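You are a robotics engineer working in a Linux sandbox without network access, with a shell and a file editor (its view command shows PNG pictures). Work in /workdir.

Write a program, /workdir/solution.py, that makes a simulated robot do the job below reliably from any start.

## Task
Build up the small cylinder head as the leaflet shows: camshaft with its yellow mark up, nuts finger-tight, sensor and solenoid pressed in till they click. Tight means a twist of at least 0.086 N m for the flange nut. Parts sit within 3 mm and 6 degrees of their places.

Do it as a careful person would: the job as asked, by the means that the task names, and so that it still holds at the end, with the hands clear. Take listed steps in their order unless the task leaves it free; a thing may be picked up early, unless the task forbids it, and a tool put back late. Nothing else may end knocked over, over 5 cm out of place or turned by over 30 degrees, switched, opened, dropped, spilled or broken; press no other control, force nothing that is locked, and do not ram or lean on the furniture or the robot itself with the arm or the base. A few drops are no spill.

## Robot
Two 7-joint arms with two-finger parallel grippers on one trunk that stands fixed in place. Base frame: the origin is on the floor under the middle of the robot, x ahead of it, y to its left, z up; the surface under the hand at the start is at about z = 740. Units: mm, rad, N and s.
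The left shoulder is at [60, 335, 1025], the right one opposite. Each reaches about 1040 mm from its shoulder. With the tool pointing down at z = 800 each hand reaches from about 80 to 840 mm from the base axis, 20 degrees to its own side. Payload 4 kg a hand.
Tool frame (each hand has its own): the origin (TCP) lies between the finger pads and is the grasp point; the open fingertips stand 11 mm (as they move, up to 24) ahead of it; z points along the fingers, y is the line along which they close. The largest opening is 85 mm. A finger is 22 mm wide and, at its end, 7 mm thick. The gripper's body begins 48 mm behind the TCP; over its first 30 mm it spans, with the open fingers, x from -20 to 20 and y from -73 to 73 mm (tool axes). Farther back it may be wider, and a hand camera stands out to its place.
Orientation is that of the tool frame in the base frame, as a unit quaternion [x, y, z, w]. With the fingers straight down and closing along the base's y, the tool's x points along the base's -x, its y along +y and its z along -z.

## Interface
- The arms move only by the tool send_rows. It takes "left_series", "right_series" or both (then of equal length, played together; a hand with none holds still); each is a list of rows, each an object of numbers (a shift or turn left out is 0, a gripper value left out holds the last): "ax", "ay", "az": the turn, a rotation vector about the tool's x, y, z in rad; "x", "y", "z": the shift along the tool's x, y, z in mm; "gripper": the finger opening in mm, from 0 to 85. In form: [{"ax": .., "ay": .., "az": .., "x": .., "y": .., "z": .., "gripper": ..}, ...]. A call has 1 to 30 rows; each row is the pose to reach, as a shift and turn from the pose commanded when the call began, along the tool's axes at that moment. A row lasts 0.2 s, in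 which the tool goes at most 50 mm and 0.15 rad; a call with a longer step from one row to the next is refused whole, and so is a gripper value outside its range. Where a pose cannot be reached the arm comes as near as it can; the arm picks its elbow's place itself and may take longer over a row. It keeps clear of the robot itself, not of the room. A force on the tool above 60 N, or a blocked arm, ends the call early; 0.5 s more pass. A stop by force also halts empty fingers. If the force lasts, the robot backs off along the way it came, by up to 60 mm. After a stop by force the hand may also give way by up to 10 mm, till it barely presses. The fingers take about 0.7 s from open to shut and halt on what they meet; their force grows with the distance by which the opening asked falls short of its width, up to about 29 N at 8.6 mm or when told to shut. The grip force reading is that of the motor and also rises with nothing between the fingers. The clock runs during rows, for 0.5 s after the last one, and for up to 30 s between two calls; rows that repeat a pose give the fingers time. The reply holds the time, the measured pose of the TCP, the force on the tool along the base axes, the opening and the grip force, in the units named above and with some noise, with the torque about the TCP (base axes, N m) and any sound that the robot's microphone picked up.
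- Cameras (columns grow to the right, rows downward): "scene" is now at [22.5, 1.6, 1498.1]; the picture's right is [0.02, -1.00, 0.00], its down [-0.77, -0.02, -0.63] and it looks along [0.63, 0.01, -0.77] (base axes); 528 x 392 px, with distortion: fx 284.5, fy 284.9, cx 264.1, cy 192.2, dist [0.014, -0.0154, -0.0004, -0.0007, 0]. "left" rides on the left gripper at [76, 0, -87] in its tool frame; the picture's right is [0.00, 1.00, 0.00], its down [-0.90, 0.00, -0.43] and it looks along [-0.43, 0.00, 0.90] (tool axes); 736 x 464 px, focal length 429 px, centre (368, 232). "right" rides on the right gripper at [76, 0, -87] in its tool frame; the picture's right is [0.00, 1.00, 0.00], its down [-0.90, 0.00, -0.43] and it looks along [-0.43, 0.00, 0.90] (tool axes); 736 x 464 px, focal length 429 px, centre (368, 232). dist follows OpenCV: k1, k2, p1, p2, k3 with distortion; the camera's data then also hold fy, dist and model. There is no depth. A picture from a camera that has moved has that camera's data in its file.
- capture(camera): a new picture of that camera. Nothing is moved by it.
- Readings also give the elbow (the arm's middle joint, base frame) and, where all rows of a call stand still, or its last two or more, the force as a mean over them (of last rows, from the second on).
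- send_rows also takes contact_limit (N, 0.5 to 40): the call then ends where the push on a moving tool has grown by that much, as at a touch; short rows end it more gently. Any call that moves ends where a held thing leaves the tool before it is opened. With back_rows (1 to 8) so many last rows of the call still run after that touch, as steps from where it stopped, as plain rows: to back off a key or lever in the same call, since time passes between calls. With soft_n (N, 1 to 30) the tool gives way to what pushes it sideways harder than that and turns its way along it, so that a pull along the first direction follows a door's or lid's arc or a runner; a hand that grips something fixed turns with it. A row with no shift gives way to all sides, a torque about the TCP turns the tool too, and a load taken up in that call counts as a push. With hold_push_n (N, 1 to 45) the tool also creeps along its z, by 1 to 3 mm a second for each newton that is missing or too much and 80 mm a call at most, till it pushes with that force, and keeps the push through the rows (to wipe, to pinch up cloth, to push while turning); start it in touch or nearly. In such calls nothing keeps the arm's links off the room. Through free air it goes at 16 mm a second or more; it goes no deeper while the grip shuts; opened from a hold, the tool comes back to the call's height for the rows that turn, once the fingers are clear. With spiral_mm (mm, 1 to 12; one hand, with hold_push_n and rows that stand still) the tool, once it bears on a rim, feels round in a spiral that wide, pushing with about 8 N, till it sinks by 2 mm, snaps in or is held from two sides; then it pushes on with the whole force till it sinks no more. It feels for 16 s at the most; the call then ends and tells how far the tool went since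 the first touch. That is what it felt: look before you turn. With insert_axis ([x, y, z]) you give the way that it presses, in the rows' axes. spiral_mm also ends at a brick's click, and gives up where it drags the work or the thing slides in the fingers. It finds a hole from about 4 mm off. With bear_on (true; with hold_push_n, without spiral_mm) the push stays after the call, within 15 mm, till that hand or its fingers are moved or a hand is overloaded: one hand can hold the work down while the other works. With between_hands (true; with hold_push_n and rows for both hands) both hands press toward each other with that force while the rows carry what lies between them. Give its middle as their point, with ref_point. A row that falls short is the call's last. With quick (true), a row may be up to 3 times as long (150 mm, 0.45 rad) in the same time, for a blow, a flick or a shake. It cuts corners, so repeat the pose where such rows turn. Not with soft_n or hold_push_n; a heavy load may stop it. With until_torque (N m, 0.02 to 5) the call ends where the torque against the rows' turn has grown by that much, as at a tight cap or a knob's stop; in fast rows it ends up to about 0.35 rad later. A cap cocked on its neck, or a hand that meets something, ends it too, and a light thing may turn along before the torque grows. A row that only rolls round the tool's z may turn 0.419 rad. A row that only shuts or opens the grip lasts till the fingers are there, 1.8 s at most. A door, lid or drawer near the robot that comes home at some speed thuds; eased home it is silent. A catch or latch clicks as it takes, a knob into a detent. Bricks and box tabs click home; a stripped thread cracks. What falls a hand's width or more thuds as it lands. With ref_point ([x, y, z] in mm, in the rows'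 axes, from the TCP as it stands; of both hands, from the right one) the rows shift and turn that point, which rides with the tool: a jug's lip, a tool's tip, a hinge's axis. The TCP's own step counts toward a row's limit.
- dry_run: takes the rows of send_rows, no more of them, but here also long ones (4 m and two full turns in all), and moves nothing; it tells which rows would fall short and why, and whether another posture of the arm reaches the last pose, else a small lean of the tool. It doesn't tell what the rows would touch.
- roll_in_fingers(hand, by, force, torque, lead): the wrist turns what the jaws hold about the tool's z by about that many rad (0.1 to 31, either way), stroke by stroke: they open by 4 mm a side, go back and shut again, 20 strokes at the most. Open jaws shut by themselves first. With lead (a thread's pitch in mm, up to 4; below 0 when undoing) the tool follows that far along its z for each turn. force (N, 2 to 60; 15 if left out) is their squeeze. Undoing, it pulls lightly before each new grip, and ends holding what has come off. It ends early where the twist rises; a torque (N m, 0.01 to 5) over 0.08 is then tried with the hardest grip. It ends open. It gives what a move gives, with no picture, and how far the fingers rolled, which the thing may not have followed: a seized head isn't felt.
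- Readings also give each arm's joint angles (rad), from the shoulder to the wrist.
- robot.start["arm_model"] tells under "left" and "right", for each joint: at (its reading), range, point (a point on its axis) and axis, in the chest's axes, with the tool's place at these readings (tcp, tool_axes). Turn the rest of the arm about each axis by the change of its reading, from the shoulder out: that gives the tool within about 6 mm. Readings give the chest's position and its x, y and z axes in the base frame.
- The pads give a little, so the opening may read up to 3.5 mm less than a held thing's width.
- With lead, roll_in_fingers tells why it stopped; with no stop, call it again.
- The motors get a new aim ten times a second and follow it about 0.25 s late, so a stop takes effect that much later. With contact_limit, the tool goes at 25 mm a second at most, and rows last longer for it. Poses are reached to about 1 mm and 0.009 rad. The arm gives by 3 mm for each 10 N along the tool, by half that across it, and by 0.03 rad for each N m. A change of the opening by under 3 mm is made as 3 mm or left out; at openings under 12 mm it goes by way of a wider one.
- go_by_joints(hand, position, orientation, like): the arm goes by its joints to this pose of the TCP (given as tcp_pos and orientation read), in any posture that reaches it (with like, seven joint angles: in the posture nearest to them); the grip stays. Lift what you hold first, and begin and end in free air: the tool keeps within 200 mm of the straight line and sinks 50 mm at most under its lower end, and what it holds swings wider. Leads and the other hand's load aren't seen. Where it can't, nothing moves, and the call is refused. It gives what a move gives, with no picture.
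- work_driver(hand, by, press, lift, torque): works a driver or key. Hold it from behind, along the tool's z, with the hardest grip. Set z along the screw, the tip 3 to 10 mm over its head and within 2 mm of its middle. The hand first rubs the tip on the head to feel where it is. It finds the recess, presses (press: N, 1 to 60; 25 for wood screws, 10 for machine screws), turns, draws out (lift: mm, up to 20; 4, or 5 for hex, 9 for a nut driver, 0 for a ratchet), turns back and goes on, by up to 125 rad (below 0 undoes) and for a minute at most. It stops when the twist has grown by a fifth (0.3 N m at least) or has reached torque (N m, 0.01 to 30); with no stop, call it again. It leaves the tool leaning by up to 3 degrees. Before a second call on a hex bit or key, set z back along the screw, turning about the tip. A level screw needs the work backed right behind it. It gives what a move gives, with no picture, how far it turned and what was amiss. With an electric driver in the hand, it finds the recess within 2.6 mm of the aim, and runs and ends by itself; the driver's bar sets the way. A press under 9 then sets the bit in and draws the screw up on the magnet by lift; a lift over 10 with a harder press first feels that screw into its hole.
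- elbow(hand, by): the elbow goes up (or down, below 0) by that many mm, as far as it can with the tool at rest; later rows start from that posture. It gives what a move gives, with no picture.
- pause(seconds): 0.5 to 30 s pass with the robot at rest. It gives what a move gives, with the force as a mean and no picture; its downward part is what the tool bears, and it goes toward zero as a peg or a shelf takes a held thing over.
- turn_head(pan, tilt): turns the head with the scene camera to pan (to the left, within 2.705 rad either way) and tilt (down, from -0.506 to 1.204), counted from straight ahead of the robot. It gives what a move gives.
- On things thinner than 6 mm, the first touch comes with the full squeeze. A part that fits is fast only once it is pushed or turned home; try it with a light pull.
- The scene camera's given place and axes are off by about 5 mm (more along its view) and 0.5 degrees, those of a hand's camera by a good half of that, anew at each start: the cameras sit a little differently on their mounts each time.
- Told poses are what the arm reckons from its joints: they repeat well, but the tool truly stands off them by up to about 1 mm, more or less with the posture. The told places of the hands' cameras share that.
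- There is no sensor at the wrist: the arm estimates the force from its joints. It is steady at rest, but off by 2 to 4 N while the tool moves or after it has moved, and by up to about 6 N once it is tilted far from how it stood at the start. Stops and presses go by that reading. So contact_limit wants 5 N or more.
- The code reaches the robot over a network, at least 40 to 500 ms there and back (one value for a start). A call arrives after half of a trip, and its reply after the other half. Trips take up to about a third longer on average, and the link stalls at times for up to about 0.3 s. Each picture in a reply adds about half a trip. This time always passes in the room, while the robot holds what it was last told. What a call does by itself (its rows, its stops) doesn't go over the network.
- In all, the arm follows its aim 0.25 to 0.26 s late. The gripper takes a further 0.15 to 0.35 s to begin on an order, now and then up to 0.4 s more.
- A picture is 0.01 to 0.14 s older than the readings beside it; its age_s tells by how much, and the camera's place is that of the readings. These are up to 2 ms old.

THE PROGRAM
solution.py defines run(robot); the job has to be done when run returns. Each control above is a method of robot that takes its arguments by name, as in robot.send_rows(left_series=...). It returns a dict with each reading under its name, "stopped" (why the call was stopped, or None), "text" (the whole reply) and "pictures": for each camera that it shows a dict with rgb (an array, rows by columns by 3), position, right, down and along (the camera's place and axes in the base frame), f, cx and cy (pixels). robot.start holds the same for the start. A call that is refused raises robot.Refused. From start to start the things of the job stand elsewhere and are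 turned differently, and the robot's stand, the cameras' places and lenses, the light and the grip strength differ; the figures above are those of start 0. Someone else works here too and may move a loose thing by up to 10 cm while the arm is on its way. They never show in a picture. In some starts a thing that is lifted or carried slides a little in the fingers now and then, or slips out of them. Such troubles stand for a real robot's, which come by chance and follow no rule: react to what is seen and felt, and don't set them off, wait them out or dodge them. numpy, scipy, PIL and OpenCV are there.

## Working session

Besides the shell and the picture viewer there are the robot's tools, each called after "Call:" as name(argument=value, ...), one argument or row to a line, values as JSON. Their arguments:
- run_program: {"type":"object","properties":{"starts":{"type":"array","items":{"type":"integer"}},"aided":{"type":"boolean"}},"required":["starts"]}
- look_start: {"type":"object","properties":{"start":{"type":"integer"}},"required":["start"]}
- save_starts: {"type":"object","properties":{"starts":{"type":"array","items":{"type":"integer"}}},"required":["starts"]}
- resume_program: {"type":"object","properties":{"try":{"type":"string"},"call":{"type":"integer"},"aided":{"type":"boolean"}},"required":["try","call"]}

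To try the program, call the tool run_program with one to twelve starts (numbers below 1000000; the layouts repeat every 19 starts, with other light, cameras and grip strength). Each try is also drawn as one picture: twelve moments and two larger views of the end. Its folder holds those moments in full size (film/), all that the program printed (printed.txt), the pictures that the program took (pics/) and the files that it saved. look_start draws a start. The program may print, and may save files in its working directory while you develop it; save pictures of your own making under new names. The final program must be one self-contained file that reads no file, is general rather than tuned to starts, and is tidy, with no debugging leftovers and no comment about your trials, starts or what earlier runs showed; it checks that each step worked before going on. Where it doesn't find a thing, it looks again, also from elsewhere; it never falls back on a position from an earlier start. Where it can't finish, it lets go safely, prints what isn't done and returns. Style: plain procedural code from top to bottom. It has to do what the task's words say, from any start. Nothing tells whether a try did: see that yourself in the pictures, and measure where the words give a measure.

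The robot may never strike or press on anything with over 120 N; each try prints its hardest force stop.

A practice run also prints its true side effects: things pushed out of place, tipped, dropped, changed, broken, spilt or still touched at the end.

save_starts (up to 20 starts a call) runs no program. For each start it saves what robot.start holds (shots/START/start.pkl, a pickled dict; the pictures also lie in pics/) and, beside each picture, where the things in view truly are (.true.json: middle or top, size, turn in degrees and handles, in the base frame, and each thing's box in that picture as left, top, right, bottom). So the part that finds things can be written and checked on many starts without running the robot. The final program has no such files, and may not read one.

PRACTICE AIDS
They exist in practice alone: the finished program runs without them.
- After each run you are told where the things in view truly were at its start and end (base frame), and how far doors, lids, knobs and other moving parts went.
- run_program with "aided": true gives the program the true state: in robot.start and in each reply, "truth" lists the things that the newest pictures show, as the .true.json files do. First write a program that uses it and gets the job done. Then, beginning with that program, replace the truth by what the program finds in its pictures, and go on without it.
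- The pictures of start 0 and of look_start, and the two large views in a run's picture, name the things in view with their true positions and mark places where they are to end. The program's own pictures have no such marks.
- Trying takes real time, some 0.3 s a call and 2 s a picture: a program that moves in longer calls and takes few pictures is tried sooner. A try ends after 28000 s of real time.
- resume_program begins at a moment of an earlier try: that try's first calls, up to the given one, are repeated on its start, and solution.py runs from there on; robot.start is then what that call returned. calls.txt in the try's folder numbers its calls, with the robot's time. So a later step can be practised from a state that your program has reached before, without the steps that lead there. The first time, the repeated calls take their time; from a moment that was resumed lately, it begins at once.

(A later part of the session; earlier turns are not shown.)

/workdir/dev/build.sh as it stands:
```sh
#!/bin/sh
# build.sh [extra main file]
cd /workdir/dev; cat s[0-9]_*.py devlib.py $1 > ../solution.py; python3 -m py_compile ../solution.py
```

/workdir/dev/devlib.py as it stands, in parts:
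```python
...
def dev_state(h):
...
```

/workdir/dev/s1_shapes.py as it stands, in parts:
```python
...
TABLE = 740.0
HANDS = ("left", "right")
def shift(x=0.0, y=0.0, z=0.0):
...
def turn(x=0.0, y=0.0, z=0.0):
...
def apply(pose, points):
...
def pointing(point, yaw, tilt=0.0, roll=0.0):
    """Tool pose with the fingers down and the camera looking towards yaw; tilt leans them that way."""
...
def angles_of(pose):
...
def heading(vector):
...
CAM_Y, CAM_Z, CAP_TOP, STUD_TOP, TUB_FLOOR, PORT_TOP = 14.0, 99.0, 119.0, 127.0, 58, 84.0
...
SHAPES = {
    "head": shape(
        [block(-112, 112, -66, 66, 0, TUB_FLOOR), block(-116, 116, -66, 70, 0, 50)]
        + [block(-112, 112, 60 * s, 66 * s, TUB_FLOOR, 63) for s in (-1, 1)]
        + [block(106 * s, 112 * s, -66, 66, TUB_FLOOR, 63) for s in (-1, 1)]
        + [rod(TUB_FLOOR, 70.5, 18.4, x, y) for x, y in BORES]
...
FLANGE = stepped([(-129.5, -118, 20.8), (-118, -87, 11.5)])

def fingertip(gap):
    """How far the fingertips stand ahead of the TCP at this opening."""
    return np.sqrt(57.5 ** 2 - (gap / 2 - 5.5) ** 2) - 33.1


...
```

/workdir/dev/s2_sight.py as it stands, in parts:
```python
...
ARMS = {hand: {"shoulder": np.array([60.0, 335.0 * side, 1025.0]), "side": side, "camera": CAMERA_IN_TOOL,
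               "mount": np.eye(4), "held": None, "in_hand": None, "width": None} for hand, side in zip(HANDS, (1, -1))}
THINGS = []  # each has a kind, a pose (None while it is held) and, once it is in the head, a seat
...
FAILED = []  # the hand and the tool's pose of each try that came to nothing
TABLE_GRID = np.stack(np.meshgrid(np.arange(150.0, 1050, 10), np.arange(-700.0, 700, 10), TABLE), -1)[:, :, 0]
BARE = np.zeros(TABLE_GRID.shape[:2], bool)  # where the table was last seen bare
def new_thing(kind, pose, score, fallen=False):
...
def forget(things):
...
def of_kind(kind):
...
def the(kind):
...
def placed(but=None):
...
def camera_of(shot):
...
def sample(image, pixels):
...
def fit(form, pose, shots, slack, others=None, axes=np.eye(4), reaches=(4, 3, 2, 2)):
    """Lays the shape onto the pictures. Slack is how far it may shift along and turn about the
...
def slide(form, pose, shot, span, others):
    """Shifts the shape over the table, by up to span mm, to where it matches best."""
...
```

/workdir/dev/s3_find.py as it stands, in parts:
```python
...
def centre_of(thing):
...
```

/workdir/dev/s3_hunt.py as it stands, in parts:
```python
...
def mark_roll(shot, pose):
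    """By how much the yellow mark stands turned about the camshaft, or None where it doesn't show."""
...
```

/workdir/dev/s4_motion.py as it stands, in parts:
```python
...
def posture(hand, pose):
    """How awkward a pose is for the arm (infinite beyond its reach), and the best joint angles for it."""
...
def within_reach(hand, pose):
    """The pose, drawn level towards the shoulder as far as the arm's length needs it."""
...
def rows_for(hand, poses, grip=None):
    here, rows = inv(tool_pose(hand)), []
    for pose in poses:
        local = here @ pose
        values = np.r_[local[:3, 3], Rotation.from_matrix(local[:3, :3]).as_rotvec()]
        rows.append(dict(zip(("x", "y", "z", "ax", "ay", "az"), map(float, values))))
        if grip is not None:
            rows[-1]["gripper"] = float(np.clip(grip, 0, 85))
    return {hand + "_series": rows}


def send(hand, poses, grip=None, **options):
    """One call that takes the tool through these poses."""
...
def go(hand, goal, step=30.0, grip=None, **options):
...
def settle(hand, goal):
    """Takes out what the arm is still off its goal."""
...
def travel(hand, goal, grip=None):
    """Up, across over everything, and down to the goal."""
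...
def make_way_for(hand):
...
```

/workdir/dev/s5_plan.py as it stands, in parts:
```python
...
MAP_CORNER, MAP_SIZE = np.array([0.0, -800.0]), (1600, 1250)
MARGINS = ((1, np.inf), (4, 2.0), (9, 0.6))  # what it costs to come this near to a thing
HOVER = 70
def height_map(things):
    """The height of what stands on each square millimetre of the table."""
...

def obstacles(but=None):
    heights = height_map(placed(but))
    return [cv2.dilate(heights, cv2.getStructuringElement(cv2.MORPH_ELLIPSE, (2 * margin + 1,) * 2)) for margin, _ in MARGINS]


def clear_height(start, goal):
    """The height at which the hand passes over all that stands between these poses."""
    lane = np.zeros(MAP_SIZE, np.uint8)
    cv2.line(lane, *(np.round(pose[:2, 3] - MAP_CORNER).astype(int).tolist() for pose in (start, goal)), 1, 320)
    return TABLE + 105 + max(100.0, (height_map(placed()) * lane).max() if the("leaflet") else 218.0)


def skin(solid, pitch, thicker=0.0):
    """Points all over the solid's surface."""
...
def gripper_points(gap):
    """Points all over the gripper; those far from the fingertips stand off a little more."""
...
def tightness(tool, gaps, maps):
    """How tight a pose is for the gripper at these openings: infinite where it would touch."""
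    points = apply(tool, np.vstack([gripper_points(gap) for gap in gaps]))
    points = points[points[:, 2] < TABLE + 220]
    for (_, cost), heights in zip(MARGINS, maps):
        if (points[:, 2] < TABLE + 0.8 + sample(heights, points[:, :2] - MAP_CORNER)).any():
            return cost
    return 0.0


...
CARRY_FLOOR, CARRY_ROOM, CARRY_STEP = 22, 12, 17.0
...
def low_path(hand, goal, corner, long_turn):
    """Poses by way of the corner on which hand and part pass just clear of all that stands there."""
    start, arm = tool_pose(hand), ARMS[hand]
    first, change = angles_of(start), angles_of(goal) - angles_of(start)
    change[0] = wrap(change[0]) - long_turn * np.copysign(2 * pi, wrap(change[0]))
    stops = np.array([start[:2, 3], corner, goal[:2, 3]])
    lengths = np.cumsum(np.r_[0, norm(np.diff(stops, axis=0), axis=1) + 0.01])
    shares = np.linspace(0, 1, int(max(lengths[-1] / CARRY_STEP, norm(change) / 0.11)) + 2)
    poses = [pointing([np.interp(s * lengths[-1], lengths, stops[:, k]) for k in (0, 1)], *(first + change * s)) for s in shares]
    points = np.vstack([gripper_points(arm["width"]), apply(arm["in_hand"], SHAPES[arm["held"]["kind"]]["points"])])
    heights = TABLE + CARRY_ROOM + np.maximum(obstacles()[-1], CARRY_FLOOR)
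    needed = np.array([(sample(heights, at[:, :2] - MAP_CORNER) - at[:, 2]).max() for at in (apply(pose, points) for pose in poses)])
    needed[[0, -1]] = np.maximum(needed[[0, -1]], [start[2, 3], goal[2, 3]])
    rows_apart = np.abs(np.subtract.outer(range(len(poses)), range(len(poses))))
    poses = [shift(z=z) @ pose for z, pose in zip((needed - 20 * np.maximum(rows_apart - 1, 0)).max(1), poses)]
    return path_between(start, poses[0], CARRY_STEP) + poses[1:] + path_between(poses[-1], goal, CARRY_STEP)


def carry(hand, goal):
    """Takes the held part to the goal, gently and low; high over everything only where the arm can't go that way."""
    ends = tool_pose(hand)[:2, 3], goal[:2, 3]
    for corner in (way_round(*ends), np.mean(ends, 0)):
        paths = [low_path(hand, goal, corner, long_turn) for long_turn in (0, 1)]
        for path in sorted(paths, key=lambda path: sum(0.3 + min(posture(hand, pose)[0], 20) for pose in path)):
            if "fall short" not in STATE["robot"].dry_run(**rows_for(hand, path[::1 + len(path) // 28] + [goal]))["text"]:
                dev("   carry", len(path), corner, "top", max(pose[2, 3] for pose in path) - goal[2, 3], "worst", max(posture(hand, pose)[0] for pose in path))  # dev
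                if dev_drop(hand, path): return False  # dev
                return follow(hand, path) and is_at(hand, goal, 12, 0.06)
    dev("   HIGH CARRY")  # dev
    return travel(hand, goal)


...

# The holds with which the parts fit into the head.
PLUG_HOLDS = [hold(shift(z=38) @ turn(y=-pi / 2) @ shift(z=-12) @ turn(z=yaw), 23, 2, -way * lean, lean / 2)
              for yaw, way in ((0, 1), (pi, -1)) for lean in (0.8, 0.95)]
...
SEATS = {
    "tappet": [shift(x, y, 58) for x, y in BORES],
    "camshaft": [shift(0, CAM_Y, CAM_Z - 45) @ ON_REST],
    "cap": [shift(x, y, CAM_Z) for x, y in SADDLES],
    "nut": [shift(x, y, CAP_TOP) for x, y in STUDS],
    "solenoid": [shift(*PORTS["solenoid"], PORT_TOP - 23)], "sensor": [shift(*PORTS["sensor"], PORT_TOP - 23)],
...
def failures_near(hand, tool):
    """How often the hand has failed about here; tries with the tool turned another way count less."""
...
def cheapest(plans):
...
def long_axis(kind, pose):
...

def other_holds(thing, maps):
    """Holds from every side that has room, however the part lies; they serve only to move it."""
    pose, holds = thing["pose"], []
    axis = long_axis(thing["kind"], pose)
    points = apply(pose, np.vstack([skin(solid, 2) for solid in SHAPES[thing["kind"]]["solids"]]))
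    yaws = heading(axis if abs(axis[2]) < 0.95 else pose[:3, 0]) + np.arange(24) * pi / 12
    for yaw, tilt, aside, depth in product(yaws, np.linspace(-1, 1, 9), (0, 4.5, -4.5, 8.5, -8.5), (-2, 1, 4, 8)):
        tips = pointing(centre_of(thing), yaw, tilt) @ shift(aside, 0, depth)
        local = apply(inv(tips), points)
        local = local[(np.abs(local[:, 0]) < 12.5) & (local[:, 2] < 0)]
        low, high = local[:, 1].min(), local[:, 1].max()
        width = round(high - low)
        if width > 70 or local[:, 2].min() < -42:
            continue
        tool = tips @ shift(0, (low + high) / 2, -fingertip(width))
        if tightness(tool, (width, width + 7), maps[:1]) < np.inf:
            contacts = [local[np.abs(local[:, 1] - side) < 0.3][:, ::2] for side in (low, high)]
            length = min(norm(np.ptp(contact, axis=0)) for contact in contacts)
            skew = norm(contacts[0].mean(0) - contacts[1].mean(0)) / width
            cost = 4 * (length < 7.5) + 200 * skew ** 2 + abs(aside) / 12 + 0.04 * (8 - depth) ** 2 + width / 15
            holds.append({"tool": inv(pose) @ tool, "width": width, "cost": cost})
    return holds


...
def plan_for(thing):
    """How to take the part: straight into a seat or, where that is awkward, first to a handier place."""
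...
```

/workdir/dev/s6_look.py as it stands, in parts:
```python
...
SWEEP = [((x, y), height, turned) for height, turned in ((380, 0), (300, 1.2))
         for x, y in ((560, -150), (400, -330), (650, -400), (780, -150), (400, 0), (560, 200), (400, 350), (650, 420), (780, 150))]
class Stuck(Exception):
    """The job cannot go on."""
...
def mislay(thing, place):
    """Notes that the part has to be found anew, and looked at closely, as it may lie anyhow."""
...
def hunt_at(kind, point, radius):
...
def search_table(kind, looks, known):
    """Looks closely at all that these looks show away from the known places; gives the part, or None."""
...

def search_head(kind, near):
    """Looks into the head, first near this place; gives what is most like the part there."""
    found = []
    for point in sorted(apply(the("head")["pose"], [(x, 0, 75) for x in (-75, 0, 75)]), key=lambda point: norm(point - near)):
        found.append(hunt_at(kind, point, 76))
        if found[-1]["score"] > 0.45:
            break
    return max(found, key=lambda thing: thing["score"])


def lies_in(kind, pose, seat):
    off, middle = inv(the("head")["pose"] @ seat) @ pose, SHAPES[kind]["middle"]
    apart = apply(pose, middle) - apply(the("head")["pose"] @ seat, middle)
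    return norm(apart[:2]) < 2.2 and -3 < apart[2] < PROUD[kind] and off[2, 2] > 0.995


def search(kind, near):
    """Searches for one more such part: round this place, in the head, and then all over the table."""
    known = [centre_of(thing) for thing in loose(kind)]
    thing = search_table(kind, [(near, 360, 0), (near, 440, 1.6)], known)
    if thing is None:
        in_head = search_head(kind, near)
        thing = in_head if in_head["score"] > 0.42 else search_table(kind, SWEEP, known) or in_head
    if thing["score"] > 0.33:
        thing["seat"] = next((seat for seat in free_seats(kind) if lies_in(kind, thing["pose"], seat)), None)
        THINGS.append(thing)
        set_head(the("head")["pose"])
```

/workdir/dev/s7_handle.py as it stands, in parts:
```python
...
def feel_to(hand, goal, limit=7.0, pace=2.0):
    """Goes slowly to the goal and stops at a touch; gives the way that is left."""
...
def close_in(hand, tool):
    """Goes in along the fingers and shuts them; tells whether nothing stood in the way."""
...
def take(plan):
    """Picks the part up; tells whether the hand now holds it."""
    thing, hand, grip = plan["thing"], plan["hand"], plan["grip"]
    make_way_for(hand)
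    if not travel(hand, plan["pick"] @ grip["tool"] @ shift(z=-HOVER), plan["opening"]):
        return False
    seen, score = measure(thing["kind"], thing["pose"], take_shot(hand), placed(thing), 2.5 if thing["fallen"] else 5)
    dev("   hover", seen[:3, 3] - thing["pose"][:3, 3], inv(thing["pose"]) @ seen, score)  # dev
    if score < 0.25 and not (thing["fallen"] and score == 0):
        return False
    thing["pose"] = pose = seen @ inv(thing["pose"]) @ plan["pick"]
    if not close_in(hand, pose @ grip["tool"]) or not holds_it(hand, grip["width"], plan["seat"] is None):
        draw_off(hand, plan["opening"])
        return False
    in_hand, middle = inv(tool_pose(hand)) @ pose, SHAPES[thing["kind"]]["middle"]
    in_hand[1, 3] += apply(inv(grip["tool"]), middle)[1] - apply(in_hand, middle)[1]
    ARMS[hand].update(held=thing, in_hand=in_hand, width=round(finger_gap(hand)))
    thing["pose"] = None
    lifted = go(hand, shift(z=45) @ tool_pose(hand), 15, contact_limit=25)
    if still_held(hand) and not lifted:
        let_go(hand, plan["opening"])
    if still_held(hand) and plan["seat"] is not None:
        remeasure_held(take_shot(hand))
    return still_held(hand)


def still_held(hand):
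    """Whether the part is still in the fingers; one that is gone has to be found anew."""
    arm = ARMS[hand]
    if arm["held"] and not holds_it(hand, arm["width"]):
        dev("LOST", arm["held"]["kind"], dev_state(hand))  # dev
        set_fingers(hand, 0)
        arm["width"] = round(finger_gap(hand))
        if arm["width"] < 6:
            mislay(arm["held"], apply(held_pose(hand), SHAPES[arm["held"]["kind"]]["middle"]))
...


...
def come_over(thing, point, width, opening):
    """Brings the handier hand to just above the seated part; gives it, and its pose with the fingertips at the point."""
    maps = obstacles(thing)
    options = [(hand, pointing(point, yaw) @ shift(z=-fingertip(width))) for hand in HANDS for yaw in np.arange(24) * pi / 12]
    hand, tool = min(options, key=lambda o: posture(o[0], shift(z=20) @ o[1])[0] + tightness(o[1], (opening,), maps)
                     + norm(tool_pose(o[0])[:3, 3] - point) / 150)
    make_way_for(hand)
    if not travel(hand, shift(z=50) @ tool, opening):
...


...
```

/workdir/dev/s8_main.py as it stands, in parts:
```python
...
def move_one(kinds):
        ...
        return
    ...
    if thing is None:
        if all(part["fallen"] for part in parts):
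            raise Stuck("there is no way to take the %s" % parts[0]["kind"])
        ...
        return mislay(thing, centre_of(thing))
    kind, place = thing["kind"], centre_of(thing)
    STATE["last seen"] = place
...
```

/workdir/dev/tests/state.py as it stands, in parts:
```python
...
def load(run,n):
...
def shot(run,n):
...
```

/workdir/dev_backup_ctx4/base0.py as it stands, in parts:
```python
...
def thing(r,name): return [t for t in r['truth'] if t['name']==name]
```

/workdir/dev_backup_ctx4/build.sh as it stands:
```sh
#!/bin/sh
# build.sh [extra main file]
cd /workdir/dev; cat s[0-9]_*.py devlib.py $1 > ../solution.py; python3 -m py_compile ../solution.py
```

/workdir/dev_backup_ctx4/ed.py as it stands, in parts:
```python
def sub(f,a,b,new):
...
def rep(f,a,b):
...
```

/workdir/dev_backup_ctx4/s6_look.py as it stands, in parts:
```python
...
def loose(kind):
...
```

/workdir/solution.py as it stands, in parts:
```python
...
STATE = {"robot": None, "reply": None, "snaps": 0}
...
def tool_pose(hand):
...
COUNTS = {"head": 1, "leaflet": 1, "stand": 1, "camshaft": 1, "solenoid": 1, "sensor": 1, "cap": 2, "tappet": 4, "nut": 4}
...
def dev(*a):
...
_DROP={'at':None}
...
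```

View /tmp/m1.png

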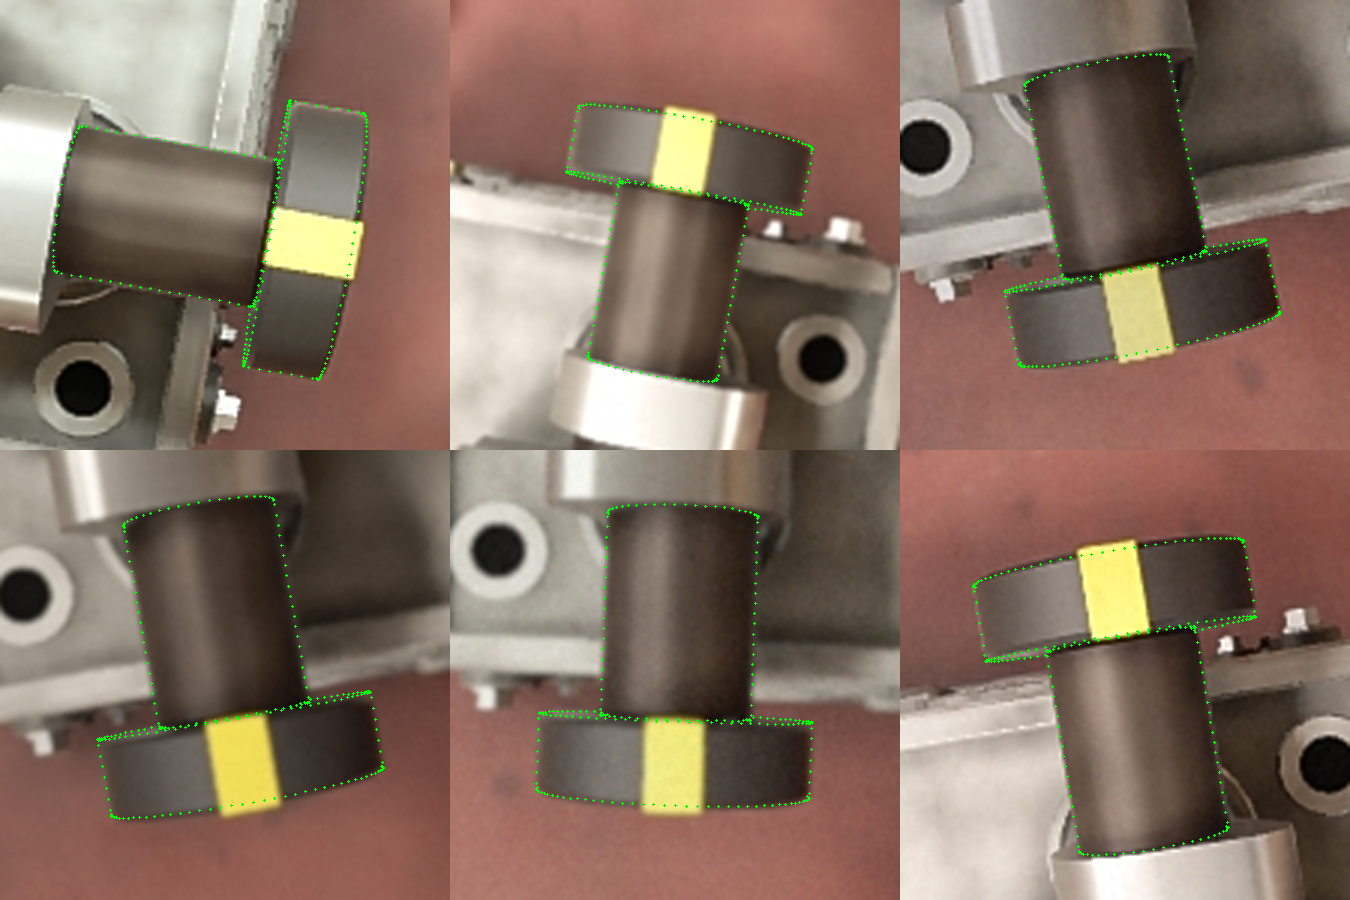

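```bash
cd /workdir/dev/tests; cat > m2.py <<'E'
from state import *
import re,os
rows=[]
for d in sorted(glob.glob('/workdir/runs/015_*')):
    run=os.path.basename(d); T=open(d+'/log.txt').read()
    for n,m,tr in re.findall(r'shot (\d+) \w+\n.*MARK \w+ (\S+) .* tilt (\d+)',T):
        sh=shot(run,int(n)); cam=the('camshaft')
        pose = slide(FLANGE, cam["pose"], sh, 2, [])[0]
        pose, score = fit(FLANGE, pose, [sh], (2, 2, 0.5, 0.002, 0.002, 0.004), [])
        e=apply(inv(pose),camera_of(sh)[:3,3]); tilt=np.degrees(np.arcsin(pose[2,1]))
        rows.append((run[-3:],sh['hand'][0],int(n),round(np.degrees(heading(e)),1),round(tilt,2),round(np.degrees(mark_roll(sh,pose)),2),int(tr)))
last=None
for r in rows:
    if r[0]!=last: print('\n',r[0],end=': '); last=r[0]
    print('%s φ%.0f m%.1f/%d'%(r[1],r[3],r[5],r[6]),end=' | ')
E
python3 m2.py
```

```text
 100: l φ0 m0.8/0 | l φ0 m0.8/0 | l φ-0 m0.7/0 | l φ0 m1.0/0 | l φ-0 m1.1/1 | l φ0 m1.6/1 | l φ-0 m2.2/2 | l φ-0 m0.0/1 | l φ0 m-0.2/1 | l φ0 m-0.2/1 | 
 101: l φ0 m-1.1/0 | l φ0 m-0.7/0 | l φ-0 m-0.7/0 | l φ-0 m-1.4/1 | r φ-1 m-1.8/1 | l φ-0 m-0.1/1 | l φ0 m0.3/1 | l φ-0 m0.7/1 | l φ0 m0.6/2 | r φ-0 m0.6/2 | 
 102: l φ-0 m1.4/1 | l φ-0 m1.2/1 | l φ-0 m1.4/1 | r φ-1 m-1.2/2 | r φ-1 m-2.2/3 | l φ-0 m-0.1/1 | l φ0 m-0.8/1 | l φ0 m-1.6/2 | r φ-1 m-1.6/2 | r φ-1 m-1.7/2 | 
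 104: l φ0 m-0.9/0 | l φ0 m-0.9/0 | l φ0 m-1.0/0 | l φ0 m-5.5/5 | l φ0 m-1.2/0 | l φ0 m-1.4/1 | l φ0 m-1.7/1 | l φ0 m0.0/1 | l φ0 m0.6/1 | l φ0 m0.4/1 | l φ0 m0.6/1 | 
 105: l φ0 m-0.7/0 | l φ0 m-0.8/0 | l φ0 m-0.7/0 | l φ0 m-1.2/1 | r φ-1 m-1.9/1 | l φ0 m0.0/1 | l φ0 m0.8/1 | r φ-1 m-0.9/0 | l φ0 m-0.7/0 | l φ0 m-0.7/0 | 
 106: l φ0 m1.0/0 | l φ0 m1.1/0 | r φ0 m1.2/0 | r φ0 m1.0/0 | r φ0 m1.6/1 | r φ0 m1.9/1 | r φ0 m0.3/0 | r φ0 m-0.3/1 | r φ0 m-0.2/1 | l φ0 m-0.5/1 | 
 107: l φ-0 m-0.6/0 | l φ-1 m-1.1/0 | l φ-1 m-0.7/0 | r φ-0 m-1.2/0 | r φ-0 m-3.5/1 | l φ-0 m2.2/3 | l φ-0 m0.3/1 | l φ-0 m1.1/2 | l φ-0 m2.7/3 | l φ-0 m-0.2/1 | l φ-0 m0.1/1 | l φ-0 m0.2/1 | 
 110: l φ-1 m-0.5/0 | l φ-1 m-0.5/0 | l φ-1 m-0.6/0 | r φ-1 m-0.5/1 | r φ-1 m-0.5/1 | l φ-1 m-2.7/2 | l φ-1 m0.1/1 | r φ-0 m0.8/2 | l φ-1 m1.0/2 | l φ-1 m1.1/2 | 
 112: l φ0 m1.2/0 | l φ0 m1.0/0 | l φ1 m1.3/0 | r φ0 m1.4/1 | r φ0 m1.7/1 | l φ0 m2.0/1 | l φ0 m-0.1/1 | l φ1 m-0.1/1 | l φ1 m-0.3/1 | r φ0 m-0.7/1 | 
 113: l φ0 m-0.4/0 | l φ0 m-0.6/0 | l φ0 m-0.8/0 | r φ0 m-1.3/1 | r φ0 m-1.8/1 | l φ-0 m0.6/1 | l φ0 m-7.9/8 | l φ0 m-0.1/0 | 
 114: l φ-0 m4.8/5 | l φ0 m-0.1/0 | l φ0 m-0.1/0 | l φ1 m0.1/0 | r φ-0 m0.1/0 | r φ-0 m0.3/0 | r φ-0 m1.9/2 | l φ1 m0.0/0 | l φ0 m-0.2/0 | r φ-0 m-0.1/0 | r φ-0 m0.2/0 | 
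 206: l φ-0 m1.1/3 | l φ-0 m-1.7/3 | r φ0 m-1.2/2 | l φ-0 m-1.3/2 | r φ0 m-2.0/3 | r φ0 m-0.4/1 | r φ1 m-0.6/2 | r φ0 m-1.1/2 | r φ1 m-1.1/2 | l φ-0 m-1.2/2 | r φ1 m-1.1/2 | 
```

```bash
cd /workdir/dev/tests; cat > g1.py <<'E'
from state import *
import time,sys
rng=np.random.default_rng(int(sys.argv[2]) if len(sys.argv)>2 else 0)
def stage(run,kind):
    L=pickle.load(open('/workdir/runs/%s/shots.pkl'%run,'rb'))
    ns=[i for i,s in enumerate(L) if any(a['held'] and a['held']['kind']==kind for a in s['arms'].values())]
    load(run,ns[len(ns)//2])
    for h in HANDS:
        if ARMS[h]['held']: forget([ARMS[h]['held']]); ARMS[h]['held']=None
ATT={'nut':[np.eye(4),turn(x=pi),turn(y=pi/2+0.1),turn(y=pi/2+0.1)],'tappet':[np.eye(4),turn(x=pi),turn(y=pi/2)],'cap':[np.eye(4),turn(y=pi),turn(y=pi/2)],'sensor':[turn(y=pi/2+0.05)],'solenoid':[turn(y=pi/2+0.04)]}
def draw(kind,where):
    form=SHAPES[kind]; H=height_map([t for t in placed() if t['kind']!='camshaft']); head=the('head')['pose']
    pts=np.vstack([skin(s,2) for s in form['solids']])
    def free(p,floor): return (sample(H,apply(p,pts)[:,:2]-MAP_CORNER)==floor).all()
    for _ in range(20000):
        k=rng.integers(len(ATT[kind])); a=turn(z=rng.uniform(0,7))@ATT[kind][k]@shift(*-form['middle']); floor=58 if where=='tub' else 0
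        a=shift(z=TABLE+floor-apply(a,form['points'])[:,2].min())@a
        xy=apply(head,[rng.uniform(-112,112),rng.uniform(-66,66),0] if where=='tub' else [rng.uniform(-300,300),rng.uniform(-300,300),0])[:2]
        p=shift(*xy)@a
        if not free(p,floor) or (where!='tub' and not sample(BARE,(xy-TABLE_GRID[0,0,:2])/10)): continue
        if where=='wall':
            d=rng.normal(size=2); d/=norm(d)
            for s in range(80):
                if not free(shift(*d)@p,0): break
                p=shift(*d)@p
            else: continue
        return p,k
    return None,None
if __name__=='__main__':
  for kind in sys.argv[1].split(','):
    for where in ('wall','tub'):
        res=[];t0=time.time()
        for run in ('100','101','102','104','105','106','107','110','112','114'):
            stage('015_start'+run,kind)
            for i in range(2):
                p,k=draw(kind,where)
                if p is None: continue
                t=new_thing(kind,p,0.5,True); THINGS.append(t)
                c=plan_for(t)['cost']
                if c==np.inf and hasattr(S,'plan_to_push'): c=1000+plan_to_push(t)['cost']
                near=min(placed(t),key=lambda o:cv2.distanceTransform(np.uint8(height_map([o])==0),cv2.DIST_L2,3)[tuple(np.round(centre_of(t)[:2]-MAP_CORNER).astype(int)[::-1])])['kind'] if c>999 else ''
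                forget([t]); res.append(c)
                if c==np.inf: print('   ',run,kind,k,near,apply(inv(the('head')['pose']),centre_of(t)).round(),centre_of(t).round())
        print(kind,where,'%d/%d'%(sum(np.array(res)<999),len(res)),'pushable',sum(np.isfinite(res)&(np.array(res)>999)),round(time.time()-t0),flush=True)
E
(python3 g1.py nut,cap > /tmp/g1a.txt 2>&1 &  python3 g1.py tappet,sensor > /tmp/g1b.txt 2>&1; wait); cat /tmp/g1a.txt /tmp/g1b.txt
```

```text
    102 nut 0 head [-126.   52.    6.] [673. 162. 746.]
nut wall 19/20 pushable 0 28
    100 nut 3 head [ 63. -30.  66.] [492.  98. 806.]
    102 nut 2 head [-8. 39. 66.] [608.  63. 806.]
    107 nut 3 head [ 1. 25. 66.] [589.  95. 806.]
    107 nut 1 head [-7. 35. 64.] [578.  89. 804.]
    110 nut 0 head [  8. -23.  64.] [498. 131. 804.]
    112 nut 0 head [-3.  7. 64.] [551.  67. 804.]
nut tub 10/16 pushable 0 25
cap wall 20/20 pushable 0 49
    100 cap 1 head [ 33. -30.  68.] [503. 126. 808.]
    100 cap 2 head [ 32. -24.  67.] [509. 125. 807.]
    101 cap 1 head [ 35. -35.  69.] [527. 144. 808.]
    102 cap 1 head [ 40. -40.  68.] [515.  57. 808.]
    104 cap 1 head [ 32. -34.  69.] [531. 279. 808.]
    105 cap 0 head [  6. -20.  68.] [550. 147. 808.]
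    110 cap 0 head [-1. 45. 68.] [429. 127. 808.]
cap tub 9/16 pushable 0 40
    107 tappet 1 leaflet [ 148. -262.   11.] [897. 189. 752.]
tappet wall 19/20 pushable 0 39
tappet tub 18/18 pushable 0 31
sensor wall 20/20 pushable 0 42
    102 sensor 0 head [ 28. -34.  71.] [526.  63. 810.]
    102 sensor 0 head [ 6. 45. 71.] [607.  47. 810.]
    104 sensor 0 head [ 16. -19.  71.] [520. 259. 810.]
    107 sensor 0 head [-12.  43.  71.] [568.  86. 810.]
    110 sensor 0 head [-38. -32.  71.] [503.  84. 810.]
    110 sensor 0 head [-41. -35.  71.] [506.  80. 810.]
    114 sensor 0 head [ 17. -16.  70.] [599.  22. 810.]
sensor tub 7/14 pushable 0 45
```

```bash
cd /workdir/dev; cp -r /workdir/dev /workdir/dev_backup_015; cat ed.py; python3 - <<'E'
from ed import *
rep('s4_motion.py','''    here, rows = inv(tool_pose(hand)), []
    for pose in poses:
        local = here @ pose
        values = np.r_[local[:3, 3], Rotation.from_matrix(local[:3, :3]).as_rotvec()]
        rows.append(dict(zip(("x", "y", "z", "ax", "ay", "az"), map(float, values))))
''','''    here, turned, rows = inv(tool_pose(hand)), np.zeros(3), []
    for pose in poses:
        local = here @ pose
        shortest = Rotation.from_matrix(local[:3, :3]).as_rotvec()
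        turned = shortest * (1 - 2 * pi / norm(shortest)) if norm(shortest - turned) > pi else shortest
        rows.append(dict(zip(("x", "y", "z", "ax", "ay", "az"), map(float, [*local[:3, 3], *turned]))))
''')
rep('s5_plan.py','''            if "fall short" not in STATE["robot"].dry_run(**rows_for(hand, path[::1 + len(path) // 28] + [goal]))["text"]:
''','''            stations = [within_reach(hand, pose) for pose in path[::1 + len(path) // 28]] + [goal]
            dev("   dry", STATE["robot"].dry_run(**rows_for(hand, stations))["text"][:300].replace("\\n", " "), rows_for(hand, stations)[hand + "_series"][-1]["az"])  # dev
            if "fall short" not in STATE["robot"].dry_run(**rows_for(hand, stations))["text"]:
''')
rep('s5_plan.py','''def obstacles(but=None):
    heights = height_map(placed(but))
    return [cv2.dilate(heights, cv2.getStructuringElement(cv2.MORPH_ELLIPSE, (2 * margin + 1,) * 2)) for margin, _ in MARGINS]
''','''def obstacles(but=None):
    """Height maps widened by each margin. The seated camshaft has a layer of its own, as fingers fit under it."""
    bridge = [thing for thing in placed(but) if thing["seat"] is SEATS["camshaft"][0]]
    standing = [thing for thing in placed(but) if thing["seat"] is not SEATS["camshaft"][0]]
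    layers = np.dstack([height_map(standing), height_map(bridge)])
    return [cv2.dilate(layers, cv2.getStructuringElement(cv2.MORPH_ELLIPSE, (2 * margin + 1,) * 2)) for margin, _ in MARGINS]


def touching(points, layers, gap=0.8):
    (standing, bridge), z = sample(layers, points[:, :2] - MAP_CORNER).T + gap, points[:, 2] - TABLE
    return ((z < standing) | (np.abs(z - CAM_Z) < bridge - CAM_Z)).any()
''')
rep('s5_plan.py','''    for (_, cost), heights in zip(MARGINS, maps):
        if (points[:, 2] < TABLE + 0.8 + sample(heights, points[:, :2] - MAP_CORNER)).any():
            return cost
    return 0.0
''','''    return next((cost for (_, cost), layers in zip(MARGINS, maps) if touching(points, layers)), 0.0)
''')
rep('s5_plan.py','np.maximum(obstacles()[-1], CARRY_FLOOR)','np.maximum(obstacles()[-1].max(2), CARRY_FLOOR)')
rep('s5_plan.py','''def other_holds(thing, maps):''','''def surface_of(thing):
    return apply(thing["pose"], np.vstack([skin(solid, 2) for solid in SHAPES[thing["kind"]]["solids"]]))


def other_holds(thing, maps):''')
rep('s5_plan.py','''    pose, holds = thing["pose"], []
    axis = long_axis(thing["kind"], pose)
    points = apply(pose, np.vstack([skin(solid, 2) for solid in SHAPES[thing["kind"]]["solids"]]))
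''','''    pose, points, holds = thing["pose"], surface_of(thing), []
    axis = long_axis(thing["kind"], pose)
''')
open('s5_plan.py','a').write('''def free_run(points, way, layers):
    """How far, up to 45 mm, these points can slide that way."""
    return next((run for run in range(0, 45, 3) if touching(points + way * (run + 3), layers, -2)), 45)


def plan_to_drag(thing):
    """How to draw the part, under the shut fingertips, to where the fingers have most room to take it."""
    maps, points, middle, moves = obstacles(thing), surface_of(thing), centre_of(thing), []
    for angle in np.arange(16) * pi / 8 + heading(the("head")["pose"][:3, 0]):
        way = turn(z=angle)[:3, 0]
        run = free_run(points, way, cv2.erode(maps[0], np.ones((5, 5), np.uint8)))
        moves += [(len(other_holds({**thing, "pose": shift(*way * length) @ thing["pose"]}, maps)) + length / 100, way * length)
                  for length in (run, run / 2) if length > 5]
    over = [*middle[:2], points[norm((points - middle)[:, :2], axis=1) < 11, 2].max() + TIP_RADIUS]
    tools = [pointing(over, yaw, tilt) @ shift(-TIP_RADIUS * np.sign(tilt), 0, TIP_RADIUS - fingertip(0))
             for yaw in np.arange(24) * pi / 12 for tilt in np.linspace(-1, 1, 9)]
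    for _, move in sorted(moves, key=lambda option: -option[0]):
        plan = cheapest({"thing": thing, "hand": hand, "tool": tool, "move": move,
                         "cost": 3 * abs(tool[2, 0]) + 5 * failures_near(hand, tool)
                         + max(posture(hand, pose)[0] + tightness(pose, (0,), maps)
                               for pose in (shift(*move * share) @ tool for share in np.linspace(0, 1, 4)))}
                        for hand in HANDS for tool in tools)
        if plan["cost"] < np.inf:
            return plan
    return {"cost": np.inf}


''')
rep('s1_shapes.py','''def fingertip(gap):''','''TIP_RADIUS = 5.5  # of the rounded corners of the fingertips


def fingertip(gap):''')
E
tail -c 1500 s5_plan.py | head -3; grep -n -B3 "^def free_run" s5_plan.py; ./build.sh; python3 undef.py ../solution.py; cd tests; python3 - <<'E'
from state import *
for tilt in (0,0.5,-1):
    tool=pointing([0,0,5.5],0,tilt)@shift(-5.5*np.sign(tilt),0,5.5-fingertip(0))
    print(tilt,apply(tool,[(s*5.5,0,fingertip(0)-5.5) for s in(-1,1)]).round(1).tolist())
E
```

```text
def sub(f,a,b,new):
    s=open(f).read(); i=s.index(a); j=s.index(b,i) if b else len(s); open(f,'w').write(s[:i]+new+s[j:])
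def rep(f,a,b):
    s=open(f).read(); assert a in s,a; open(f,'w').write(s.replace(a,b))
3), layers, -2)), 45)


300-    return cheapest([direct, plan_to_move(thing, ways)])
301-
302-
303:def free_run(points, way, layers):
unused local {'covered'} cover
shadows {'run'} free_run
shadows {'run'} plan_to_drag
unused local {'hand'} dev_twist
unused globals {'_OUT', 'plan_to_drag'}
0 [[5.5, 0.0, 5.5], [-5.5, 0.0, 5.5]]
0.5 [[9.7, 0.0, 10.8], [0.0, 0.0, 5.5]]
-1 [[0.0, 0.0, 5.5], [-5.9, 0.0, 14.8]]
```

```bash
cd /workdir/dev; python3 - <<'E'
from ed import *
rep('s5_plan.py','next((run for run in range(0, 45, 3) if touching(points + way * (run + 3), layers, -2)), 45)','next((length for length in range(0, 45, 3) if touching(points + way * (length + 3), layers, -2.0)), 45)')
rep('s5_plan.py','        run = free_run','        room = free_run')
rep('s5_plan.py','in (run, run / 2)','in (room, room / 2)')
E
./build.sh; cd tests; sed -i "s/if c==np.inf and hasattr(S,'plan_to_push'): c=1000+plan_to_push(t)\['cost'\]/if c==np.inf:\n                    t1=time.time(); q=plan_to_drag(t); c=1000+q['cost']\n                    if c<np.inf:\n                        b=apply(inv(the('head')['pose']),centre_of(t)).round(); t['pose']=shift(*q['move'])@t['pose']; print('   drag',kind,k,b,apply(inv(the('head')['pose']),centre_of(t)).round(),np.degrees(angles_of(q['tool'])).round(),round(q['cost'],1),'then',round(plan_for(t)['cost'],1),round(time.time()-t1))/" g1.py; (python3 g1.py nut,cap > /tmp/g1a.txt 2>&1 &  python3 g1.py tappet,sensor > /tmp/g1b.txt 2>&1; wait); cat /tmp/g1a.txt /tmp/g1b.txt
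```

```text
nut wall 20/20 pushable 0 33
    100 nut 3 head [ 63. -30.  66.] [492.  98. 806.]
    102 nut 2 head [-8. 39. 66.] [608.  63. 806.]
    107 nut 3 head [ 1. 25. 66.] [589.  95. 806.]
   drag nut 0 [  8. -23.  64.] [ 29. -32.  64.] [165.  29.   0.] 3.4 then 9.6 35
    112 nut 0 head [-3.  7. 64.] [551.  67. 804.]
nut tub 11/16 pushable 1 204
cap wall 20/20 pushable 0 55
   drag cap 1 [ 33. -30.  68.] [ 15. -30.  68.] [ 75. -29.   0.] 3.4 then 35.8 33
   drag cap 2 [ 32. -24.  67.] [ 18. -30.  67.] [90.  0.  0.] 2.0 then 15.8 29
   drag cap 1 [ 35. -35.  69.] [ 44. -44.  69.] [135.   0.   0.] 0.6 then 55.3 22
   drag cap 1 [ 40. -40.  68.] [ 45. -43.  68.] [120.   0.   0.] 0.0 then 38.2 18
   drag cap 1 [ 32. -34.  69.] [ 17. -34.  69.] [-165.   -0.    0.] 2.0 then inf 23
   drag cap 0 [-1. 45. 68.] [-10.  48.  68.] [30.  0.  0.] 2.0 then 22.0 15
cap tub 10/16 pushable 6 186
   drag tappet 1 [ 148. -262.   11.] [ 189. -245.   11.] [120. -57.   0.] 5.3 then 23.0 29
tappet wall 19/20 pushable 1 76
tappet tub 18/18 pushable 0 35
sensor wall 20/20 pushable 0 50
   drag sensor 0 [ 28. -34.  71.] [ 35. -51.  71.] [75.  0.  0.] 0.6 then 8.7 36
   drag sensor 0 [ 6. 45. 71.] [23. 52. 71.] [180.   0.   0.] 2.0 then 11.0 27
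   drag sensor 0 [ 16. -19.  71.] [ 10. -22.  71.] [75.  0.  0.] 0.6 then 14.4 8
   drag sensor 0 [-12.  43.  71.] [-3. 52. 71.] [45. -0.  0.] 2.0 then 12.4 24
   drag sensor 0 [-38. -32.  71.] [-74. -47.  71.] [120.  57.  -0.] 4.6 then 9.6 23
   drag sensor 0 [-41. -35.  71.] [-64. -44.  71.] [-45. -29.  -0.] 3.6 then 8.8 30
   drag sensor 0 [ 17. -16.  70.] [ 17. -25.  70.] [45. -0.  0.] 2.0 then 12.0 23
sensor tub 7/14 pushable 7 219
```

```bash
cd /workdir/dev; python3 - <<'E'
from ed import *
sub('s5_plan.py','def plan_to_drag',None,'''def touches_for(thing, maps):
    """The ways to set the shut fingertips onto the part's top."""
    points, middle, touches = surface_of(thing), centre_of(thing), []
    over = [*middle[:2], points[norm((points - middle)[:, :2], axis=1) < 11, 2].max() + TIP_RADIUS]
    for yaw, tilt, ahead, aside in product(np.arange(24) * pi / 12, np.linspace(-1, 1, 9), (0, 4, -4), (0, 5, -5)):
        tool = (shift(*over) @ turn(z=yaw) @ pointing((ahead, aside, 0), 0, tilt)
                @ shift(-TIP_RADIUS * np.sign(tilt), 0, TIP_RADIUS - fingertip(0)))
        if tightness(tool, (0,), maps[:1]) + tightness(tool @ shift(z=-HOVER), (0,), maps[:1]) < np.inf:
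            cost = 3 * abs(tilt) + (abs(ahead) + abs(aside)) / 3
            touches += [{"thing": thing, "hand": hand, "tool": tool, "cost": cost + 5 * failures_near(hand, tool)}
                        for hand in HANDS if posture(hand, tool)[0] < np.inf]
    return touches


def plan_to_drag(thing):
    """How to draw the part, under the shut fingertips, to where the fingers have most room to take it."""
    maps, moves = obstacles(thing), []
    touches, narrowed = touches_for(thing, maps), cv2.erode(maps[0], np.ones((5, 5), np.uint8))
    for angle in np.arange(16) * pi / 8 + heading(the("head")["pose"][:3, 0]):
        way = turn(z=angle)[:3, 0]
        room = free_run(surface_of(thing), way, narrowed)
        moves += [(len(other_holds({**thing, "pose": shift(*way * length) @ thing["pose"]}, maps)) + length / 100, way * length)
                  for length in (room, room / 2) if length > 5 and touches]
    for _, move in sorted(moves, key=lambda option: -option[0]):
        plans = []
        for touch in touches:
            poses = [shift(*move * share) @ touch["tool"] for share in np.linspace(0, 1, 4)]
            worst = max(posture(touch["hand"], pose)[0] + tightness(pose, (0,), maps) for pose in poses)
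            plans.append({**touch, "move": move, "cost": touch["cost"] + worst})
        if cheapest(plans)["cost"] < np.inf:
            return cheapest(plans)
    return cheapest([])


''')
E
./build.sh; cd tests; (python3 g1.py nut > /tmp/g1a.txt 2>&1 &  python3 g1.py nut 5 > /tmp/g1b.txt 2>&1; wait); cat /tmp/g1a.txt /tmp/g1b.txt
```

```text
nut wall 20/20 pushable 0 30
   drag nut 3 [ 63. -30.  66.] [ 40. -53.  66.] [-120.  -43.    0.] 7.4 then 11.6 26
   drag nut 2 [-8. 39. 66.] [ 6. 54. 66.] [120.   0.   0.] 3.3 then 24.9 38
    107 nut 3 head [ 1. 25. 66.] [589.  95. 806.]
   drag nut 0 [  8. -23.  64.] [ 36. -51.  65.] [120.  14.   0.] 4.1 then 7.9 31
    112 nut 0 head [-3.  7. 64.] [551.  67. 804.]
nut tub 11/16 pushable 3 126
    100 nut 3 leaflet [-210.  241.    8.] [842. 259. 748.]
    107 nut 2 head [ 58. -76.   8.] [698. 134. 748.]
nut wall 18/20 pushable 0 32
   drag nut 2 [-4. 44. 66.] [-4. 53. 66.] [135.  14.   0.] 2.7 then 34.7 38
   drag nut 0 [ 94. -14.  64.] [97. -6. 64.] [-165.  -57.    0.] 8.0 then inf 23
    104 nut 1 head [-20. -12.  64.] [518. 224. 804.]
    106 nut 1 head [ 83. -20.  64.] [ 492. -103.  804.]
    114 nut 3 head [-4. -1. 66.] [579.  37. 806.]
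nut tub 11/16 pushable 2 93
```

```bash
cd /workdir/dev; python3 - <<'E'
from ed import *
rep('s5_plan.py','np.linspace(-1, 1, 9)','TILTS')
rep('s5_plan.py','''# The holds with which the parts fit into the head.
''','''TILTS = (0, 0.1, -0.1, 0.25, -0.25, 0.5, -0.5, 0.75, -0.75, 1, -1)
# The holds with which the parts fit into the head.
''')
rep('s5_plan.py','''def free_run(''','''def way_out(thing, tool, width, maps):
    """Where the gripped part is drawn first: straight up or, from under something, back along the fingers."""
    points = np.vstack([surface_of(thing), apply(tool, gripper_points(width))])
    move = min((np.array([0, 0, 45.0]), -HOVER * tool[:3, 2]),
               key=lambda move: sum(touching(points + move * share, maps[0]) for share in np.arange(0.2, 3, 0.2)))
    return shift(*move) @ tool


def free_run(''')
rep('s7_handle.py','''    if not close_in(hand, pose @ grip["tool"]) or''','''    maps = obstacles(thing)
    if tightness(pose @ grip["tool"], (grip["width"], plan["opening"]), [cv2.erode(maps[0], None)]) == np.inf:
        dev("   NOT CLEAR")  # dev
        return False
    if not close_in(hand, pose @ grip["tool"]) or''')
rep('s7_handle.py','''    thing["pose"] = None
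    lifted = go(hand, shift(z=45) @ tool_pose(hand), 15, contact_limit=25)
''','''    goal, thing["pose"] = way_out(thing, tool_pose(hand), grip["width"], maps), None
    lifted = go(hand, goal, 15, contact_limit=25)
''')
rep('s7_handle.py','''def still_held(hand):''','''def drag(plan):
    """Draws the part along under the shut fingertips, with a light push."""
    hand, tool = plan["hand"], plan["tool"]
    make_way_for(hand)
    FAILED.append((hand, tool))
    if travel(hand, tool @ shift(z=-HOVER), 0):
        go(hand, tool @ shift(z=-12), 15)
        settle(hand, tool @ shift(z=-12))
        feel_to(hand, shift(z=-2) @ tool, 5, 1.2)
        send(hand, [shift(*plan["move"] * share) @ tool_pose(hand) for share in np.linspace(-0.2, 1, 28).clip(0)],
             hold_push_n=6, insert_axis=(-tool[2, :3]).tolist())
        dev("   DRAGGED", plan["move"], tool_pose(hand)[:3, 3] - tool[:3, 3], np.degrees(angles_of(tool)), dev_state(hand))  # dev
        go(hand, tool_pose(hand) @ shift(z=-HOVER), 15)


def still_held(hand):''')
sub('s8_main.py','''        if all(part["fallen"] for part in parts):''','''    kind, place =''','''        thing = min(parts, key=lambda part: part["fallen"])
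        if thing["fallen"]:
            plan = plan_to_drag(thing)
            if plan["cost"] == np.inf:
                raise Stuck("there is no way to take the %s" % thing["kind"])
            drag(plan)
        return mislay(thing, centre_of(thing))
''')
sub('s6_look.py','def search_head','def lies_in','''def search_among(kind, points):
    """Looks closely round these points, in turn, where the part may lie on other things; gives what is most like it."""
    found = []
    for point in points:
        found.append(hunt_at(kind, point, 76))
        if found[-1]["score"] > 0.45:
            break
    return max(found, key=lambda thing: thing["score"])


''')
sub('s6_look.py','def search(kind, near)','''    if thing["score"] > 0.33''','''def search(kind, near):
    """Searches for one more such part: round this place, in the head, on the holders, and all over the table."""
    known = [centre_of(thing) for thing in loose(kind)]
    thing = search_table(kind, [(near, 360, 0), (near, 440, 1.6)], known)
    if thing is None:
        points = [*apply(the("head")["pose"], [(x, 0, 75) for x in (-75, 0, 75)]), *map(centre_of, of_kind("stand") + of_kind("rest"))]
        if all(norm((point - near)[:2]) > 50 for point in points):
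            points.append(np.array([*near[:2], TABLE + 20]))
        likeliest = search_among(kind, sorted(points, key=lambda point: norm(point - near)))
        thing = likeliest if likeliest["score"] > 0.42 else search_table(kind, SWEEP, known) or likeliest
''')
E
cat ex7.py | cut -c1-250
```

```text
_KIND={'small cylinder head':'head','bucket tappet':'tappet','short camshaft':'camshaft','camshaft bearing cap':'cap','flange nut':'nut','cam sensor':'sensor','oil solenoid':'solenoid','sensor stand':'stand','camshaft rest':'rest','leaflet':'leaflet'
def look_round(point):
    hand = min(HANDS, key=lambda h: posture(h, pointing(np.add(point, [0, 0, 150]), pi))[0] - 0.1 * ARMS[h]["side"] * np.sign(point[1]))
    outwards, maps, shots = heading(np.array(point[:2]) - ARMS[hand]["shoulder"][:2]), obstacles(), []
    make_way_for(hand)
    for yaw in outwards + pi + np.array([-2.3, -0.8, 0.8, 2.3]):
        for distance in (250, 290, 340, 400):
            view = viewpoint(point + distance * np.array([-np.sin(CAMERA_LEAN) * np.cos(yaw), -np.sin(CAMERA_LEAN) * np.sin(yaw), np.cos(CAMERA_LEAN)]), yaw, CAMERA_LEAN)
            if tightness(shift(z=-25) @ within_reach(hand, view), (85,), maps) == 0:
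                break
        travel(hand, view, 85)
        shots.append(take_shot(hand))
    return shots
def run(robot):
    STATE.update(robot=robot, reply=robot.start)
    for hand in HANDS: ARMS[hand]["camera"] = inv(tool_pose(hand)) @ told_place(robot.start["pictures"][hand])
    rng=np.random.default_rng(int(abs(robot.start['left_tcp_pos'][0]*10+robot.start['right_tcp_pos'][1]*1000)))
    find_head()
    for hand in HANDS: get_to_know(hand); survey(hand)
    gone=[]; cases=[]
    def over_head(hand,path):
        H=inv(the('head')['pose']); ks=[k for k,p in enumerate(path) if (np.abs(apply(H,(p@ARMS[hand]['in_hand'])[:3,3])[:2])<[112,66]).all()]
        return rng.choice(ks[:-2] or ks)
    def over_table(hand,path):
        H=inv(the('head')['pose']); ks=[k for k,p in enumerate(path) if not (np.abs(apply(H,(p@ARMS[hand]['in_hand'])[:3,3])[:2])<[125,80]).all()]
        return rng.choice(ks[-6:] if rng.random()<0.5 else ks) if ks else 0
    def one(kind,where):
        c=[t for t in loose(kind) if all(norm(centre_of(t)[:2]-g[:2])>25 for g in gone)]
        plans=[{**plan_for(t),'thing':t} for t in c]; plan=cheapest(p for p in plans if p.get('seat') is not None)
        if plan['cost']==np.inf: return dev('SKIP',kind)
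        _DROP['at']=where; STATE['dropped at']=None
        if not take(plan['thing'],plan): return dev('NOT TAKEN',kind)
        before=[np.array(t['centre']) for e in _LOG for t in e['truth'] if _KIND[t['name']]==kind]
        install(plan['hand'],plan['seat']); _DROP['at']=None; lay_aside(plan['hand'])
        if STATE['dropped at'] is None: return
        place=STATE['dropped at']; n=_N[0]
        look_down(plan['hand'],place,(),380)
        new=[t for t in _LOG[-1]['truth'] if _KIND[t['name']]==kind and all(norm(t['centre']-b)>1.5 for b in before)]
        dev('LANDED',kind,'from',place,[(t['centre'],t['yaw'],t['tilt']) for t in new])
        if not new: return
        at=np.array(new[0]['centre']); gone.append(at)
        aim=np.r_[place[:2],TABLE+75] if at[2]>TABLE+55 else np.r_[at[:2]+rng.normal(0,4,2),TABLE+12]
        look_round(aim)
        cases.append(dict(kind=kind,first=n,place=place,aim=aim,at=at)); _pk.dump(cases,open('cases.pkl','wb'))
    mode=rng.integers(3); dev('MODE',mode)
    T,Hd=over_table,over_head
    todo={0:[('nut',T),('nut',T),('cap',T),('cap',T),('tappet',T),('tappet',None),('tappet',Hd),('tappet',Hd),('sensor',T),('camshaft',T)],
          1:[('tappet',T),('tappet',None),('camshaft',None),('cap',None),('cap',None),('nut',Hd),('nut',Hd),('nut',Hd),('nut',Hd),('sensor',Hd),('solenoid',Hd)],
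          2:[('solenoid',T),('nut',T),('tappet',T),('tappet',Hd)]+([('camshaft',None),('cap',Hd),('cap',Hd),('sensor',Hd)] if rng.random()<0.6 else [('tappet',Hd),('camshaft',Hd)])}[mode]
    for kind,where in todo:
        try: one(kind,where)
        except Exception: dev(_tb.format_exc())
```

```bash
cd /workdir/dev; cat > ex9.py <<'E'
_run=run
def run(robot):
    rng=np.random.default_rng(int(abs(robot.start['left_tcp_pos'][0]*10+robot.start['right_tcp_pos'][1]*1000))+int(robot.start['pictures']['left']['rgb'].sum()%1000))
    todo={}
    if rng.random()<0.6: todo['camshaft']=[rng.choice(['start','table','table','head'])]
    for kind,p in (('tappet',0.3),('cap',0.6),('nut',0.8),('sensor',0.5),('solenoid',0.4)):
        if rng.random()<p: todo[kind]=[None]*int(rng.integers(COUNTS[kind]))+[rng.choice(['head','head','end','table'])]
    dev('DEVDROP todo',str({k:[str(x) for x in v] for k,v in todo.items()}))
    def pick(hand,path):
        H=inv(the('head')['pose']); kind=ARMS[hand]['held']['kind']
        at=[np.abs(apply(H@p@ARMS[hand]['in_hand'],SHAPES[kind]['middle'])[:2]) for p in path]
        if not (at[-1]<[112,66]).all() or not todo.get(kind): return None
        where=todo[kind].pop(0)
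        ks={'head':[k for k,a in enumerate(at) if (a<[112,66]).all()],'table':[k for k,a in enumerate(at) if not (a<[125,80]).all()] or [0],'start':[0,1,2,3],'end':[len(path)-1],None:[None]}[where]
        return ks[rng.integers(len(ks))]
    _DROP['at']=pick
    _run(robot)
E
./build.sh ex9.py; python3 undef.py ../solution.py; rm -rf /workdir/runs/01[0-3]_*/pics
```

```text
unused local {'covered'} cover
unused local {'hand'} dev_twist
unused globals {'_OUT'}
```

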